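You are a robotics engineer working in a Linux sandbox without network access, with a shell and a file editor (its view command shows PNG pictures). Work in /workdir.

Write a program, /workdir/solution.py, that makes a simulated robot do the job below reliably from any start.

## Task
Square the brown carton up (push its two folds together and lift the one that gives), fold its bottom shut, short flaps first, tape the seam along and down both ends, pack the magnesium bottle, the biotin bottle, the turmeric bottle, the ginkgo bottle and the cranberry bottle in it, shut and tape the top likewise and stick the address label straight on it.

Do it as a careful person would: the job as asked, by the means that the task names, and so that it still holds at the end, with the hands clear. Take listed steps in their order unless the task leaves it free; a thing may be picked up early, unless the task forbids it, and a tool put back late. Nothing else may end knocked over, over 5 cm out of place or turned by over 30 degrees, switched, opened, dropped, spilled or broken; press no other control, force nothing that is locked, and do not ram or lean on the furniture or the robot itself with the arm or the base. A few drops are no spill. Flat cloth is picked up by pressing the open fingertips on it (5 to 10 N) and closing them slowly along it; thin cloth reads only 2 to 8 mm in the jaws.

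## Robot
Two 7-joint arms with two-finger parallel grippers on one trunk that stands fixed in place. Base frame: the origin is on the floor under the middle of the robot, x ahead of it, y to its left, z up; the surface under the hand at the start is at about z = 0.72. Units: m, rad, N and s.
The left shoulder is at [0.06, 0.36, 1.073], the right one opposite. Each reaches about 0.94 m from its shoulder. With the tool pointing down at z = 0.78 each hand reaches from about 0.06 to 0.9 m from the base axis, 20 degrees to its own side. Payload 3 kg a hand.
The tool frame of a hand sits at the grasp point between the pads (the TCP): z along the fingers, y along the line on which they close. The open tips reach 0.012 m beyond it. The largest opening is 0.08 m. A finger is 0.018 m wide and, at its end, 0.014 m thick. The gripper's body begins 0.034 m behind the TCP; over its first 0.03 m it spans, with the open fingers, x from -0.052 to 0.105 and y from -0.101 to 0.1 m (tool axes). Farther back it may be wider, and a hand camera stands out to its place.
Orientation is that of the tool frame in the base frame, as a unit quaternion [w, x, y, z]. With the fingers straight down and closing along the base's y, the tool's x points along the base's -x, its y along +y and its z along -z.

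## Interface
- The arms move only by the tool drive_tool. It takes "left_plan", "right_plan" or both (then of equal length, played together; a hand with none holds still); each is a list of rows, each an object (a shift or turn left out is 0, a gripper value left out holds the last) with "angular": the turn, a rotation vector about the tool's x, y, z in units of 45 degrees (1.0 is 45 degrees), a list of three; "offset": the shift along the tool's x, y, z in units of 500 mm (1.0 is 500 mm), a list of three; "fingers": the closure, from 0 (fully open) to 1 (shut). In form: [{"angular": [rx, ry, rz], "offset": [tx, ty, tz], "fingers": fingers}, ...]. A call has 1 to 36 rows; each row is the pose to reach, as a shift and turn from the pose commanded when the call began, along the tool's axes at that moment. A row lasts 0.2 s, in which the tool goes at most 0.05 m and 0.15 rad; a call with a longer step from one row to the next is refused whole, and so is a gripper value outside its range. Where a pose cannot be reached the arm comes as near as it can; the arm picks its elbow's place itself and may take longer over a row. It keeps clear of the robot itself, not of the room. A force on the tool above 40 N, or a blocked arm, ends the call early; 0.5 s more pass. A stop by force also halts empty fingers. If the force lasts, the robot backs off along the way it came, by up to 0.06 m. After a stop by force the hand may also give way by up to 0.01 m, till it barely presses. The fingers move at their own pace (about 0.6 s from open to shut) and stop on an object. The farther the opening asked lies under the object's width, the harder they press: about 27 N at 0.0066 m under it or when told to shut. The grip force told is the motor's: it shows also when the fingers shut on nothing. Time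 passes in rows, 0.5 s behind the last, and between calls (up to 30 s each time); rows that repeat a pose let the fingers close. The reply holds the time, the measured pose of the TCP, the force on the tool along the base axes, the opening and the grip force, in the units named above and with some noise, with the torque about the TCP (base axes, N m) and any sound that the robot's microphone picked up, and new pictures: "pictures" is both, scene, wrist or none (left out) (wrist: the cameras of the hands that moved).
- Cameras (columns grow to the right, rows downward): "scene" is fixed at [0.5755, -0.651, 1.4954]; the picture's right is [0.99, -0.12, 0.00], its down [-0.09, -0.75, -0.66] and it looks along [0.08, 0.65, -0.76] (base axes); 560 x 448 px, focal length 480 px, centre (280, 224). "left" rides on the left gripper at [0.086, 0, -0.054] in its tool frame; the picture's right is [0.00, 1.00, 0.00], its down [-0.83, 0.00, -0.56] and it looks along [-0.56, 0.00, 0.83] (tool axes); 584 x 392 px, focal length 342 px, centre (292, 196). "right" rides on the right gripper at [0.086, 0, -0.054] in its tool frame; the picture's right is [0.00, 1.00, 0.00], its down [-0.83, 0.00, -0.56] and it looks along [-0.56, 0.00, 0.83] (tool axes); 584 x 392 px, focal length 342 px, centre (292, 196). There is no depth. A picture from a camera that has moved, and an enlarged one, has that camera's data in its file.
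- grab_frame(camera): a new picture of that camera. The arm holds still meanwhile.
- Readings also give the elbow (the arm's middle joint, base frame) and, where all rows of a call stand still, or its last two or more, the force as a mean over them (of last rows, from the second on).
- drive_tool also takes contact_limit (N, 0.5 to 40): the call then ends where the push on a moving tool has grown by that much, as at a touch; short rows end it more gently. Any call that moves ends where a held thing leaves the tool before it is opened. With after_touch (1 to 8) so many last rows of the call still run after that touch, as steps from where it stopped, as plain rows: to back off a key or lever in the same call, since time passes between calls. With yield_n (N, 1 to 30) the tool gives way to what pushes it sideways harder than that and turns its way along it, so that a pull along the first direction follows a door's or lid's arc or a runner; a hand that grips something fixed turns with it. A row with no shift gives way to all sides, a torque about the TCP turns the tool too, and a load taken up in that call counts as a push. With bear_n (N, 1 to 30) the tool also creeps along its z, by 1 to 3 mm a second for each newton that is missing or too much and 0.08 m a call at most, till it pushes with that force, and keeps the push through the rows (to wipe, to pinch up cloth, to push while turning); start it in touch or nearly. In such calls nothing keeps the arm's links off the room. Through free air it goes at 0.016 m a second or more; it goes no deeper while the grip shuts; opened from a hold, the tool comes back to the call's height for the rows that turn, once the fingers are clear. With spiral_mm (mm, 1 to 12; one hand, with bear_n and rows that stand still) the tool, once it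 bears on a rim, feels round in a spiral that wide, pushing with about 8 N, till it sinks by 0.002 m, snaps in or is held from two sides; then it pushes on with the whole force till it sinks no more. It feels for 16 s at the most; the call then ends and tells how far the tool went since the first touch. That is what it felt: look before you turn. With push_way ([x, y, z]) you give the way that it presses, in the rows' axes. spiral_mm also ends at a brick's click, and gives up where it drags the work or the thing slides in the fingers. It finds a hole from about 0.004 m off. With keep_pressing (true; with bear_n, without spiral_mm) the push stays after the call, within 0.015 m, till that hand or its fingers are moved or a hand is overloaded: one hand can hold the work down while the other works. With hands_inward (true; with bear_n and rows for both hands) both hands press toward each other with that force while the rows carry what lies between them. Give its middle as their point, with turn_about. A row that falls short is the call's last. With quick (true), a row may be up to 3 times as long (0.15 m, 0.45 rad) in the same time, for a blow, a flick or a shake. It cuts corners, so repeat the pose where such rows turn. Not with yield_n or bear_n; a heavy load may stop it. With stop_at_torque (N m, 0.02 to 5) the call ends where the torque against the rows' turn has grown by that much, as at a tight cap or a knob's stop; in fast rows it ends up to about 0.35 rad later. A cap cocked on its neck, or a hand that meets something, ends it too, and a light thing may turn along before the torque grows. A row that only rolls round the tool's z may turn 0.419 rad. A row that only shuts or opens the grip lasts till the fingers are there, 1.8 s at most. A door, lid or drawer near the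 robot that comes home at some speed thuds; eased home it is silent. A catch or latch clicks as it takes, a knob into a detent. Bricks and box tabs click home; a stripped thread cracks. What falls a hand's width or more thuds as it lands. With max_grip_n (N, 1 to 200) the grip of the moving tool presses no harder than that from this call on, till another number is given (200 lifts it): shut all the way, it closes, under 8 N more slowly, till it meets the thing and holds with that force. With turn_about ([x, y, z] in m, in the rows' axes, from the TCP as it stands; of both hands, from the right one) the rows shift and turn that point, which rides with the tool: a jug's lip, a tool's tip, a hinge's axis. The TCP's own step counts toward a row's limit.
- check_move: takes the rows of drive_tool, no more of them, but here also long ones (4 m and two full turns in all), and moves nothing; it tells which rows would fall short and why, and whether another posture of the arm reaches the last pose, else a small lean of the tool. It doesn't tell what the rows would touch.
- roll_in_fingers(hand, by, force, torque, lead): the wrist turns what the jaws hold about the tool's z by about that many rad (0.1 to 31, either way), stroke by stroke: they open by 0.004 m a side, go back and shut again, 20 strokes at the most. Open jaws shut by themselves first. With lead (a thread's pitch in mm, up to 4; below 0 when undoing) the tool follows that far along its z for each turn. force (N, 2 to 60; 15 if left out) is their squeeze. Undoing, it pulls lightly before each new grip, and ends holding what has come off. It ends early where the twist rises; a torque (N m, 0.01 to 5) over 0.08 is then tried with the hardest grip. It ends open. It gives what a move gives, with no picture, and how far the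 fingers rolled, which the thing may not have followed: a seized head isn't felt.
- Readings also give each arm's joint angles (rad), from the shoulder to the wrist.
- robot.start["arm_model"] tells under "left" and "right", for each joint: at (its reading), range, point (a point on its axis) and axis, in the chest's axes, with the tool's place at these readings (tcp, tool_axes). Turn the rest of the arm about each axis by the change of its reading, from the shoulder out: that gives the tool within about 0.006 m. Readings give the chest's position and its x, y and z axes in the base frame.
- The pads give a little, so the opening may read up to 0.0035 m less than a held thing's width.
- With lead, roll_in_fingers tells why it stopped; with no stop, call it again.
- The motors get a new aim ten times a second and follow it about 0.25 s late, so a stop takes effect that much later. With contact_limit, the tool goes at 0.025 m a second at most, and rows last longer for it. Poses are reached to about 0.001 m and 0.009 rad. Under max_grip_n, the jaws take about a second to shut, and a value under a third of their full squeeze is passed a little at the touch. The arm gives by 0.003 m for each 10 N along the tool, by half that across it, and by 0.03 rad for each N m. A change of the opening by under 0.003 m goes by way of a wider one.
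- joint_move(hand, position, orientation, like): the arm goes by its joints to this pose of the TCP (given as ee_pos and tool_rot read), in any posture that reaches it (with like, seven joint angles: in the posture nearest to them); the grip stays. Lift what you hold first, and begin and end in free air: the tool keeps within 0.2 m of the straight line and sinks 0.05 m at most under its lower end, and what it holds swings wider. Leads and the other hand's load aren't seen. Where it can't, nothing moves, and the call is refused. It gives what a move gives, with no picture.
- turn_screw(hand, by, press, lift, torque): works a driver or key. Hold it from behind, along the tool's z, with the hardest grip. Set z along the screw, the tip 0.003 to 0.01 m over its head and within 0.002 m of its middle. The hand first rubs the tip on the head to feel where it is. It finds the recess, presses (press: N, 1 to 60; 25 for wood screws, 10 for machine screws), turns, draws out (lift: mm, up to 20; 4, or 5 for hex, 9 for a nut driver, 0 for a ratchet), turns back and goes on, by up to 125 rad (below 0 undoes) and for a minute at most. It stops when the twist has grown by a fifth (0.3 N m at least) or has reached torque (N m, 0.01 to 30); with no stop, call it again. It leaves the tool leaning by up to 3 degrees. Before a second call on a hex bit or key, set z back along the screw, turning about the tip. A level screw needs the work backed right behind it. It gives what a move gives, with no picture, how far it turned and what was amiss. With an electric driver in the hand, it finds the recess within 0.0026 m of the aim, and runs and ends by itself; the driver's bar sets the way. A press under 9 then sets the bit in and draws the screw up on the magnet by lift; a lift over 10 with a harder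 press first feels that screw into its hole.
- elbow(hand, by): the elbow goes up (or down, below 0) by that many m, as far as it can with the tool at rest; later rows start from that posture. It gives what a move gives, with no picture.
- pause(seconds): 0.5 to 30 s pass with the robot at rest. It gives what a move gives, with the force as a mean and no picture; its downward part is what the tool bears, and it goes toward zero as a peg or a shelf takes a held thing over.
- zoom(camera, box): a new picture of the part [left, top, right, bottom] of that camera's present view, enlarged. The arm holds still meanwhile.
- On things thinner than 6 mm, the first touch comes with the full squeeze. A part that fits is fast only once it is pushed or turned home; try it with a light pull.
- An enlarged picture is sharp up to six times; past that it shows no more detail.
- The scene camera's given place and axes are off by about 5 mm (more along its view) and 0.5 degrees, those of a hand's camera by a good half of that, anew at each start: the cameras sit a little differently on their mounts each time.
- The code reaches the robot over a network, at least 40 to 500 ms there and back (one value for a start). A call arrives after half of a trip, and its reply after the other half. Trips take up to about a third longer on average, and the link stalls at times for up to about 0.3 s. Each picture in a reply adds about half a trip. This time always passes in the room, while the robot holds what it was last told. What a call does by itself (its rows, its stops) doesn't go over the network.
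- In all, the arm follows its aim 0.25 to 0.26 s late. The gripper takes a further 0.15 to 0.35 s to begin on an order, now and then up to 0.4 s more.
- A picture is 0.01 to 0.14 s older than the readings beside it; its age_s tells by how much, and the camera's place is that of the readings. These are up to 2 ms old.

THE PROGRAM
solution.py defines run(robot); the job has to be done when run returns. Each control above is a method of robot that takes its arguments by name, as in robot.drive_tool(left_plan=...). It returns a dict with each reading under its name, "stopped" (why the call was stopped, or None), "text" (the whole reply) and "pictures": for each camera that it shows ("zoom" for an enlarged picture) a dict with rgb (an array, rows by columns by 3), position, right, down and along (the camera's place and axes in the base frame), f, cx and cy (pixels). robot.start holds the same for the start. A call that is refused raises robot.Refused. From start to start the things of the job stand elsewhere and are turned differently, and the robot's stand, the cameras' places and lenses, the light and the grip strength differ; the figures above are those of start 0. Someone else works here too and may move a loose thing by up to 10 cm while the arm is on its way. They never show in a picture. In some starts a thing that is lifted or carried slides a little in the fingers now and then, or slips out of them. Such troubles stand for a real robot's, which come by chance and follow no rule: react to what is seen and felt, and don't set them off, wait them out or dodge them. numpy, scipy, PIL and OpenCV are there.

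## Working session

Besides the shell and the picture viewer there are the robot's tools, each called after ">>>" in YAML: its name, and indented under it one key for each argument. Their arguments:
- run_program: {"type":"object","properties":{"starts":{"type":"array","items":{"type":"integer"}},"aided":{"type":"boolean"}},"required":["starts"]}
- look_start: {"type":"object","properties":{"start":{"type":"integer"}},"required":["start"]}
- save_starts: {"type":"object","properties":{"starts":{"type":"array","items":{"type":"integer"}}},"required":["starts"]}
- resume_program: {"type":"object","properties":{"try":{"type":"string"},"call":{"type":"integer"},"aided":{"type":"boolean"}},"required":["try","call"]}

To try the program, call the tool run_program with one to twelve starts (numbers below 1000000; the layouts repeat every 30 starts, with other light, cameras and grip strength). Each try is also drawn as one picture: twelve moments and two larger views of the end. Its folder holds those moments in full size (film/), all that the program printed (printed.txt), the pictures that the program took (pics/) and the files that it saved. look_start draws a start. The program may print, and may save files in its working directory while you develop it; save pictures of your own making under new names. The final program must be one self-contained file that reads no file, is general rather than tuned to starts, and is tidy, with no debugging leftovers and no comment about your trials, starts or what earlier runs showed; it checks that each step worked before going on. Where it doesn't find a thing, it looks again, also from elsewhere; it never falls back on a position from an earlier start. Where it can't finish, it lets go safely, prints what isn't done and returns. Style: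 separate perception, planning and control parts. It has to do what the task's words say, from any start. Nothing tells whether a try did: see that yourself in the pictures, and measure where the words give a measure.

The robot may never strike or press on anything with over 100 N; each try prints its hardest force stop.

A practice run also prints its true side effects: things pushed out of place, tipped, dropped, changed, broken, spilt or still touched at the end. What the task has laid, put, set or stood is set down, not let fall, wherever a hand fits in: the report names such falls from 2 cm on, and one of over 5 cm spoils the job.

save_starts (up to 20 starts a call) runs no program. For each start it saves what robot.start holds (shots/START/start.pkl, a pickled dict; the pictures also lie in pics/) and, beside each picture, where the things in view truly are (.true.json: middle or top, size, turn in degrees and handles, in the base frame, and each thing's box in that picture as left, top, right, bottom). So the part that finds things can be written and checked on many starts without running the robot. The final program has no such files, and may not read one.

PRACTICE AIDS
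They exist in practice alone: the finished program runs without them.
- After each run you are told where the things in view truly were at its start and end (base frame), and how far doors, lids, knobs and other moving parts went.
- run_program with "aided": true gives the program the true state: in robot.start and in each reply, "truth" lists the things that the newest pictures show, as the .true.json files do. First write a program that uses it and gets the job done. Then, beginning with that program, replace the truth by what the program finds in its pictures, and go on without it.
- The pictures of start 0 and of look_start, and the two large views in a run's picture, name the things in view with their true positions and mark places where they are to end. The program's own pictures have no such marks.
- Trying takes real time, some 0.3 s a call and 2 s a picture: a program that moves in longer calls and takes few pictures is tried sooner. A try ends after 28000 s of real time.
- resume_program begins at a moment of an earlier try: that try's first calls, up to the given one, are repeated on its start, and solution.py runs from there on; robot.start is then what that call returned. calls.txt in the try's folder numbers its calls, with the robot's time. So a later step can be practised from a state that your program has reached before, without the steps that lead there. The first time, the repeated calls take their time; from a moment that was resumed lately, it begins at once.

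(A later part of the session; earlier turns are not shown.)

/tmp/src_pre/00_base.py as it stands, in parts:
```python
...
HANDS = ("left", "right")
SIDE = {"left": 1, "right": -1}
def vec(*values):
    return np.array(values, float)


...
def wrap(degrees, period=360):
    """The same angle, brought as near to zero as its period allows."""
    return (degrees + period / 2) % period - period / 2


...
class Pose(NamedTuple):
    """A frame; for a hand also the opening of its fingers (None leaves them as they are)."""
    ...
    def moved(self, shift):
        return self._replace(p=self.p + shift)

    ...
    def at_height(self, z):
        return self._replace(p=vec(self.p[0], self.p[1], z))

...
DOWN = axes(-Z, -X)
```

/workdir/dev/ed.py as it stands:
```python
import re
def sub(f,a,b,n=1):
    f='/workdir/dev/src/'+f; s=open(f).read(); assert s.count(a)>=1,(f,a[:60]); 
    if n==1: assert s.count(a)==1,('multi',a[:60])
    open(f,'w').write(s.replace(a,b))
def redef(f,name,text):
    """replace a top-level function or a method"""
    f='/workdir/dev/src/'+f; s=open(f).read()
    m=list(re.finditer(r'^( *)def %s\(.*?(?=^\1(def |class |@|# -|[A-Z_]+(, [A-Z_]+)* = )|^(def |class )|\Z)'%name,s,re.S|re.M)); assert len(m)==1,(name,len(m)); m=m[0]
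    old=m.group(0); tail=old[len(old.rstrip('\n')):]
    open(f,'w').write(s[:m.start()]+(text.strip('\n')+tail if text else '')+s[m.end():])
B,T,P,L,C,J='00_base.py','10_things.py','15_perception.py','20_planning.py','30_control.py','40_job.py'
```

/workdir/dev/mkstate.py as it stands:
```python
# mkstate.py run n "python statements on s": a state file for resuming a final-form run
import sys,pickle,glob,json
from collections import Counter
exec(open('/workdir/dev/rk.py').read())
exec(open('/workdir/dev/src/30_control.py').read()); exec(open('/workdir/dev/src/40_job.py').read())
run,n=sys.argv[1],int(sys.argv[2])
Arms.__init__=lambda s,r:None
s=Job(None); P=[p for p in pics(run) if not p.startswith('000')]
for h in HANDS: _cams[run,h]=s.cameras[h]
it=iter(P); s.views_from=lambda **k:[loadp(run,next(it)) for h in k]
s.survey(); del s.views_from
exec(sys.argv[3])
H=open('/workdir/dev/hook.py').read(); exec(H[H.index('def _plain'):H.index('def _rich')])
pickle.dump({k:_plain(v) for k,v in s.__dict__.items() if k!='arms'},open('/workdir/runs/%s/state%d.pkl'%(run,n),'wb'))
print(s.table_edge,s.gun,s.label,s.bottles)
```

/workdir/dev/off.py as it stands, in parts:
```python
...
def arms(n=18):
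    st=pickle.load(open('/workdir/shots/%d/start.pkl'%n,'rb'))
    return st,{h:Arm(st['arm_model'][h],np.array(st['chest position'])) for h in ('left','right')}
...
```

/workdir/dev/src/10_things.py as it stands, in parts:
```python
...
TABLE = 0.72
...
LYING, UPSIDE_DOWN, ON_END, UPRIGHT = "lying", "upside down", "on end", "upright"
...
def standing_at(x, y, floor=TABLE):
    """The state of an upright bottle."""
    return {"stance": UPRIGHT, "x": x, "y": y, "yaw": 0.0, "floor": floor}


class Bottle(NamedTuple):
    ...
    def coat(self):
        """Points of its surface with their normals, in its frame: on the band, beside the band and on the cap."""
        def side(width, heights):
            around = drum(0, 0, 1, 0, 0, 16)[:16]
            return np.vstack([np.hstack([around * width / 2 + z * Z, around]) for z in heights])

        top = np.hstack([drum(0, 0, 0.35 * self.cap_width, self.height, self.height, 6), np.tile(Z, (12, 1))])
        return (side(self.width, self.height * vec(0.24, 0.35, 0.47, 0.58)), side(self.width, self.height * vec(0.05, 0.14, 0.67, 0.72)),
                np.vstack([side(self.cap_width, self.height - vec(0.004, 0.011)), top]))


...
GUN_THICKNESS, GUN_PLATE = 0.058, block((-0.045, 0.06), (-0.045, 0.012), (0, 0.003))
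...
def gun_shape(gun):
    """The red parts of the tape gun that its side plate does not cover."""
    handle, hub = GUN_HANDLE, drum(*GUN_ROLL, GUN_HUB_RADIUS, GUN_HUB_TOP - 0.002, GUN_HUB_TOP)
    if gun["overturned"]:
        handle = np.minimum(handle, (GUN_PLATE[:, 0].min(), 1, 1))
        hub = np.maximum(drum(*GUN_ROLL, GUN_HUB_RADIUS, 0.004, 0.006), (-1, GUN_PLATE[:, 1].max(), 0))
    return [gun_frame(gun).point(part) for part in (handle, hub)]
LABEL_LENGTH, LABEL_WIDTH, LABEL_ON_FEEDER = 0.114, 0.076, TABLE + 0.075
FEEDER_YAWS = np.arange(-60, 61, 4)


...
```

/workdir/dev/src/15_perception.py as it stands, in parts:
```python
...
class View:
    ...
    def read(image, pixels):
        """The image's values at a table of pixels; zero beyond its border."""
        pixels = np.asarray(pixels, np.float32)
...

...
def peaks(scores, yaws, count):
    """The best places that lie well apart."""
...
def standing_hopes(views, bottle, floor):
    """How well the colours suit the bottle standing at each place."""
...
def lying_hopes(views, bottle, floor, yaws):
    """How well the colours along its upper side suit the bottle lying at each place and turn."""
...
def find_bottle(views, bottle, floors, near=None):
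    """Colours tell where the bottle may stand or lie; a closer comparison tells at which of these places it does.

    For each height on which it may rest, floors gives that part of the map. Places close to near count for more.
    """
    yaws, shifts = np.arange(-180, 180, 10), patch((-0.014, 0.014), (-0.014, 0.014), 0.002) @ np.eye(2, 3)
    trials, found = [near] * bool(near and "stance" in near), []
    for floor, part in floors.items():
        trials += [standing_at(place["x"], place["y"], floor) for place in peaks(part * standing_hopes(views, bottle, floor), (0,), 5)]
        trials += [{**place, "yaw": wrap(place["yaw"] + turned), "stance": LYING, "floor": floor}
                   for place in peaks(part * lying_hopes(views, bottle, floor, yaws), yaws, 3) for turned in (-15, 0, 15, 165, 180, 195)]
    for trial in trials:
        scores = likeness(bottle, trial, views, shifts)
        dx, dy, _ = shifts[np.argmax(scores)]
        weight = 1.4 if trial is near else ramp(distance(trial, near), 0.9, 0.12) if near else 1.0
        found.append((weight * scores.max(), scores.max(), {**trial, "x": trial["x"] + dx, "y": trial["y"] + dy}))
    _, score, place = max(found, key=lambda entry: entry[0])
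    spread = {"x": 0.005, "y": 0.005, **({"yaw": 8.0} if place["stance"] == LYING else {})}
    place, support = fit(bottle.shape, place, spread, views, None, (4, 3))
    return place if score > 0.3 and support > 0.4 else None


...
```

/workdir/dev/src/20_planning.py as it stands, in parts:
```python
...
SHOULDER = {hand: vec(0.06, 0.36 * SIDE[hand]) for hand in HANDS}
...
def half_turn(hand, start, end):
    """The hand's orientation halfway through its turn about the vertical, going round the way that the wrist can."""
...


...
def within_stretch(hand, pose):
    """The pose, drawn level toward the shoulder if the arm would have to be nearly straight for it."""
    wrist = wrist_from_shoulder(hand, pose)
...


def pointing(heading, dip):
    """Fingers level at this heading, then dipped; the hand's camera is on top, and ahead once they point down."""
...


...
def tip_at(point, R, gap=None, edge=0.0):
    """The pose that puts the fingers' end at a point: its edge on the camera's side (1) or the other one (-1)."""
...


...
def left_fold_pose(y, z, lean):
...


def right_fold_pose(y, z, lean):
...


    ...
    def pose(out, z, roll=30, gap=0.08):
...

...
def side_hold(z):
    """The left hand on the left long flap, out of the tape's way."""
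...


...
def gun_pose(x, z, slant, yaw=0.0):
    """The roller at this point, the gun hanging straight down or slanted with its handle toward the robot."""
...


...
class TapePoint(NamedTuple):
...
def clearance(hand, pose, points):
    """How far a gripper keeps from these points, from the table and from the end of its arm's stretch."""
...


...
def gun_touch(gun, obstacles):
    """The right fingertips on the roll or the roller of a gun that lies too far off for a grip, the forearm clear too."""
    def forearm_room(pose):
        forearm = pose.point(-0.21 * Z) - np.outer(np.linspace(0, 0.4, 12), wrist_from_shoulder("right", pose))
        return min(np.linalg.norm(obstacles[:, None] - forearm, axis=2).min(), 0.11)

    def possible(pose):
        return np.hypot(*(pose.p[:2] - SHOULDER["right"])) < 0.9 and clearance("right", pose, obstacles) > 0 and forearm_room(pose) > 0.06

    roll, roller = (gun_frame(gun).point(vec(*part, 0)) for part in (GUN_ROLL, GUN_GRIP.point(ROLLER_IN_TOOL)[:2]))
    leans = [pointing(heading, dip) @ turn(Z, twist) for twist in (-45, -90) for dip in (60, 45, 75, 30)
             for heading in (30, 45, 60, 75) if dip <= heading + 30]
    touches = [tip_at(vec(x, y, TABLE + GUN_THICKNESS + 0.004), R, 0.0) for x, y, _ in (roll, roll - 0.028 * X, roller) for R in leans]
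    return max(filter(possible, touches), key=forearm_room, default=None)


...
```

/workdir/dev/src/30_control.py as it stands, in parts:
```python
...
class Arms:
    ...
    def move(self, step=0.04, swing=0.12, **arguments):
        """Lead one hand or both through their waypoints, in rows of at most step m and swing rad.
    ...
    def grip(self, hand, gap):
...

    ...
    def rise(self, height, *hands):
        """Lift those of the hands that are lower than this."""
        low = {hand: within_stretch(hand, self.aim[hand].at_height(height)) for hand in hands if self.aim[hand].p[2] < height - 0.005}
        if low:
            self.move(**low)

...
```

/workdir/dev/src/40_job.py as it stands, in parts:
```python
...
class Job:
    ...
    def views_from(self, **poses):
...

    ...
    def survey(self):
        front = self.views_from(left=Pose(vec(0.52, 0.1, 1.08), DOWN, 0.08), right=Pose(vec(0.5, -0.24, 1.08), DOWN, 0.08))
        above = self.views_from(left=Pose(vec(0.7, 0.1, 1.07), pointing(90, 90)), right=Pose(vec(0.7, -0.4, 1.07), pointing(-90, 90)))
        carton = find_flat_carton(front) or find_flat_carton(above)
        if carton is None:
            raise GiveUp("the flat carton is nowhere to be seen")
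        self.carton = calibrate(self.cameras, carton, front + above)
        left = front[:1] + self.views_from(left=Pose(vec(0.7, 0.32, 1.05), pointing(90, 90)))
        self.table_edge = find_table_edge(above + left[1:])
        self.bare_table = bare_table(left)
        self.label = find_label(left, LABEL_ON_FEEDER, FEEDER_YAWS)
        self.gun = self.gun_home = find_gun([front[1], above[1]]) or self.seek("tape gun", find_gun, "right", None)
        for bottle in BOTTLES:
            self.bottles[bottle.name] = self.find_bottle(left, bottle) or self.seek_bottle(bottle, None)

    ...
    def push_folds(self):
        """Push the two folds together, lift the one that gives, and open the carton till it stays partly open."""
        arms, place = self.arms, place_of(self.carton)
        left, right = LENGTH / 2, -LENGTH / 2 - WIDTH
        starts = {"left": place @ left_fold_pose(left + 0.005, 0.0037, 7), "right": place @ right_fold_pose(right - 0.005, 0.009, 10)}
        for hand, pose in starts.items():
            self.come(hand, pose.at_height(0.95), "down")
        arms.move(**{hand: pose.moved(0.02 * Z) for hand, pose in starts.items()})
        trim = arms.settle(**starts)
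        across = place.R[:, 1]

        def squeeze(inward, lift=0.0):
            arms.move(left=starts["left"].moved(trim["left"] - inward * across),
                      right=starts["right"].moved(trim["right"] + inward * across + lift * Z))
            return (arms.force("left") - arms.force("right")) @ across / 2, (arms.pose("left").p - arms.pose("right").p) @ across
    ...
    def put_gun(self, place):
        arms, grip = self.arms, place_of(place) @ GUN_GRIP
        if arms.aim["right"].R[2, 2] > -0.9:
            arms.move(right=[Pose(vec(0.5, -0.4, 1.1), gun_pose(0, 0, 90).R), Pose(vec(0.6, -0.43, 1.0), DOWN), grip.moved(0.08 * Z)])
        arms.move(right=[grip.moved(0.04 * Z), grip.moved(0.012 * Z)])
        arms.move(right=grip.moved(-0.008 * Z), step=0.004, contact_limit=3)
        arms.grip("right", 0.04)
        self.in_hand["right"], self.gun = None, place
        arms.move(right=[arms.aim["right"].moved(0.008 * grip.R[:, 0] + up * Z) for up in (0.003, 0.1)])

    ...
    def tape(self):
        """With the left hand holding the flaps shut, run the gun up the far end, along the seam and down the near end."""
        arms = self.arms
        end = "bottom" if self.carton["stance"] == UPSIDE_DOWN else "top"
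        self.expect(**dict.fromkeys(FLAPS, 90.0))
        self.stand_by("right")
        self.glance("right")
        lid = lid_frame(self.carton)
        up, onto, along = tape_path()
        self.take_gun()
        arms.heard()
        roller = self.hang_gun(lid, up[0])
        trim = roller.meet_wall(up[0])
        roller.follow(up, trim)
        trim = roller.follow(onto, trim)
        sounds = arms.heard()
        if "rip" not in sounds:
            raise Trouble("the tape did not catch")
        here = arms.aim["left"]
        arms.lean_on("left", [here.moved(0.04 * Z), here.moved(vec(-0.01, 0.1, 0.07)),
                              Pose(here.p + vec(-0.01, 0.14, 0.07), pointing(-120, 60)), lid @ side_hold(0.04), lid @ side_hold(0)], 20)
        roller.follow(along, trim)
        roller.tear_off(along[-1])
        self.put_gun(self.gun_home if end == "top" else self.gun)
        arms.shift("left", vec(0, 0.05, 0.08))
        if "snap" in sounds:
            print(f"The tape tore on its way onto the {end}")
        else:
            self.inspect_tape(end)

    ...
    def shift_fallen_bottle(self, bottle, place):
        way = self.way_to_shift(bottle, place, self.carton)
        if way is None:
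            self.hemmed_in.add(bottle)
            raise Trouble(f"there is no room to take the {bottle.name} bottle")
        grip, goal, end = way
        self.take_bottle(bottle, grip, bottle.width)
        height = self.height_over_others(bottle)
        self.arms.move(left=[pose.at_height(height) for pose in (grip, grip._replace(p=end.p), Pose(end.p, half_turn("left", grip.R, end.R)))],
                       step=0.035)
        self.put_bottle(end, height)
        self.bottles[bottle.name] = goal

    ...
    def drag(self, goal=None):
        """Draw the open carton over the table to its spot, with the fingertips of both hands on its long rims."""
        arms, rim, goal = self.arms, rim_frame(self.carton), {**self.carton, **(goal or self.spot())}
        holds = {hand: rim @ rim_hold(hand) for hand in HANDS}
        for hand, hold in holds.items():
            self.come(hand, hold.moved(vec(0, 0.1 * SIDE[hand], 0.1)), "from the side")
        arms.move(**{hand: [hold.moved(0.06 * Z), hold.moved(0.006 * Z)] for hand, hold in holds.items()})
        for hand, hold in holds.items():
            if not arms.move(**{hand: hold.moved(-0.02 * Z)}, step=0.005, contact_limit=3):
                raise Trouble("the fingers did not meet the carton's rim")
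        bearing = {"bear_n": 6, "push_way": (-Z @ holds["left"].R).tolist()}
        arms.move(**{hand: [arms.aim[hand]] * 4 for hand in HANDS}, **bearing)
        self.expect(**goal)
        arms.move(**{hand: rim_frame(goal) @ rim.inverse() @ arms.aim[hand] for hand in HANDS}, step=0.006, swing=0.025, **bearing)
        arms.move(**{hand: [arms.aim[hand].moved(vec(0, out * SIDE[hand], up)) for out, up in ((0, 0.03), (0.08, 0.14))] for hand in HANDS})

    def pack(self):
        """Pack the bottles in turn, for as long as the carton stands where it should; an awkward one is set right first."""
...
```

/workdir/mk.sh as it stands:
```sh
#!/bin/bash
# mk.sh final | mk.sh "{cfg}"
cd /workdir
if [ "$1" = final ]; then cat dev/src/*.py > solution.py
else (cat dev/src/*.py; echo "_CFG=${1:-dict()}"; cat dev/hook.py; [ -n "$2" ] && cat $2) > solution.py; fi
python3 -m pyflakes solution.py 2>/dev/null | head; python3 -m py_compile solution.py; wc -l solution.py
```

```bash
cd /workdir; cat > /tmp/e.py <<'E'
exec(open('/workdir/dev/ed.py').read())
sub(T,'''for part in (handle, hub)]
LABEL_LENGTH''','''for part in (handle, hub)]


LABEL_LENGTH''')
sub(T,'''        return (side(self.width, self.height * vec(0.24, 0.35, 0.47, 0.58)), side(self.width, self.height * vec(0.05, 0.14, 0.67, 0.72)),
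''','''        return (side(self.width, self.height * vec(0.24, 0.35, 0.47, 0.58)),
                side(self.width, self.height * vec(0.05, 0.14, 0.67, 0.72)),
''')
sub(P,'''        trials += [standing_at(place["x"], place["y"], floor) for place in peaks(part * standing_hopes(views, bottle, floor), (0,), 5)]
        trials += [{**place, "yaw": wrap(place["yaw"] + turned), "stance": LYING, "floor": floor}
                   for place in peaks(part * lying_hopes(views, bottle, floor, yaws), yaws, 3) for turned in (-15, 0, 15, 165, 180, 195)]
''','''        standing = peaks(part * standing_hopes(views, bottle, floor), (0,), 5)
        lying = peaks(part * lying_hopes(views, bottle, floor, yaws), yaws, 3)
        trials += [standing_at(place["x"], place["y"], floor) for place in standing]
        trials += [{**place, "yaw": wrap(place["yaw"] + turned), "stance": LYING, "floor": floor}
                   for place in lying for turned in (-15, 0, 15, 165, 180, 195)]
''')
sub(L,'''        return np.hypot(*(pose.p[:2] - SHOULDER["right"])) < 0.9 and clearance("right", pose, obstacles) > 0 and forearm_room(pose) > 0.06
''','''        near_enough = np.hypot(*(pose.p[:2] - SHOULDER["right"])) < 0.9
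        return near_enough and clearance("right", pose, obstacles) > 0 and forearm_room(pose) > 0.06
''')
sub(L,'''    touches = [tip_at(vec(x, y, TABLE + GUN_THICKNESS + 0.004), R, 0.0) for x, y, _ in (roll, roll - 0.028 * X, roller) for R in leans]
''','''    touches = [tip_at(vec(x, y, TABLE + GUN_THICKNESS + 0.004), R, 0.0)
               for x, y, _ in (roll, roll - 0.028 * X, roller) for R in leans]
''')
sub(C,'''        low = {hand: within_stretch(hand, self.aim[hand].at_height(height)) for hand in hands if self.aim[hand].p[2] < height - 0.005}
''','''        low = {hand: within_stretch(hand, self.aim[hand].at_height(height))
               for hand in hands if self.aim[hand].p[2] < height - 0.005}
''')
sub(J,'''        above = self.views_from(left=Pose(vec(0.7, 0.1, 1.07), pointing(90, 90)), right=Pose(vec(0.7, -0.4, 1.07), pointing(-90, 90)))
''','''        above = self.views_from(left=Pose(vec(0.7, 0.1, 1.07), pointing(90, 90)),
                                right=Pose(vec(0.7, -0.4, 1.07), pointing(-90, 90)))
''')
sub(J,'''        starts = {"left": place @ left_fold_pose(left + 0.005, 0.0037, 7), "right": place @ right_fold_pose(right - 0.005, 0.009, 10)}
''','''        starts = {"left": place @ left_fold_pose(left + 0.005, 0.0037, 7),
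                  "right": place @ right_fold_pose(right - 0.005, 0.009, 10)}
''')
sub(J,'''            arms.move(right=[Pose(vec(0.5, -0.4, 1.1), gun_pose(0, 0, 90).R), Pose(vec(0.6, -0.43, 1.0), DOWN), grip.moved(0.08 * Z)])
''','''            arms.move(right=[Pose(vec(0.5, -0.4, 1.1), gun_pose(0, 0, 90).R), Pose(vec(0.6, -0.43, 1.0), DOWN),
                             grip.moved(0.08 * Z)])
''')
sub(J,'''                              Pose(here.p + vec(-0.01, 0.14, 0.07), pointing(-120, 60)), lid @ side_hold(0.04), lid @ side_hold(0)], 20)
''','''                              Pose(here.p + vec(-0.01, 0.14, 0.07), pointing(-120, 60)),
                              lid @ side_hold(0.04), lid @ side_hold(0)], 20)
''')
sub(J,'''        self.arms.move(left=[pose.at_height(height) for pose in (grip, grip._replace(p=end.p), Pose(end.p, half_turn("left", grip.R, end.R)))],
                       step=0.035)
''','''        poses = grip, grip._replace(p=end.p), Pose(end.p, half_turn("left", grip.R, end.R))
        self.arms.move(left=[pose.at_height(height) for pose in poses], step=0.035)
''')
sub(J,'''        arms.move(**{hand: [arms.aim[hand].moved(vec(0, out * SIDE[hand], up)) for out, up in ((0, 0.03), (0.08, 0.14))] for hand in HANDS})
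''','''        arms.move(**{hand: [arms.aim[hand].moved(vec(0, out * SIDE[hand], up)) for out, up in ((0, 0.03), (0.08, 0.14))]
                     for hand in HANDS})
''')
E
python3 /tmp/e.py; ./mk.sh final; python3 dev/lint.py; cp -r dev/src dev/src_bak11; python3 dev/mkstate.py 083_start121 9999 "pass" | cut -c1-300; rm runs/083_start121/state9999.pkl
```

```text
2414 solution.py
long lines 0 max 132
0.5420000000000001 {'x': np.float64(0.7260116781221089), 'y': np.float64(-0.4066871131998646), 'yaw': np.float64(11.239434441452183), 'overturned': False} {'x': np.float64(0.9360860706887167), 'y': np.float64(0.2104474291422214), 'yaw': np.float64(-25.807408263907853), 'z': 0.7949999999999999} {'mag
```

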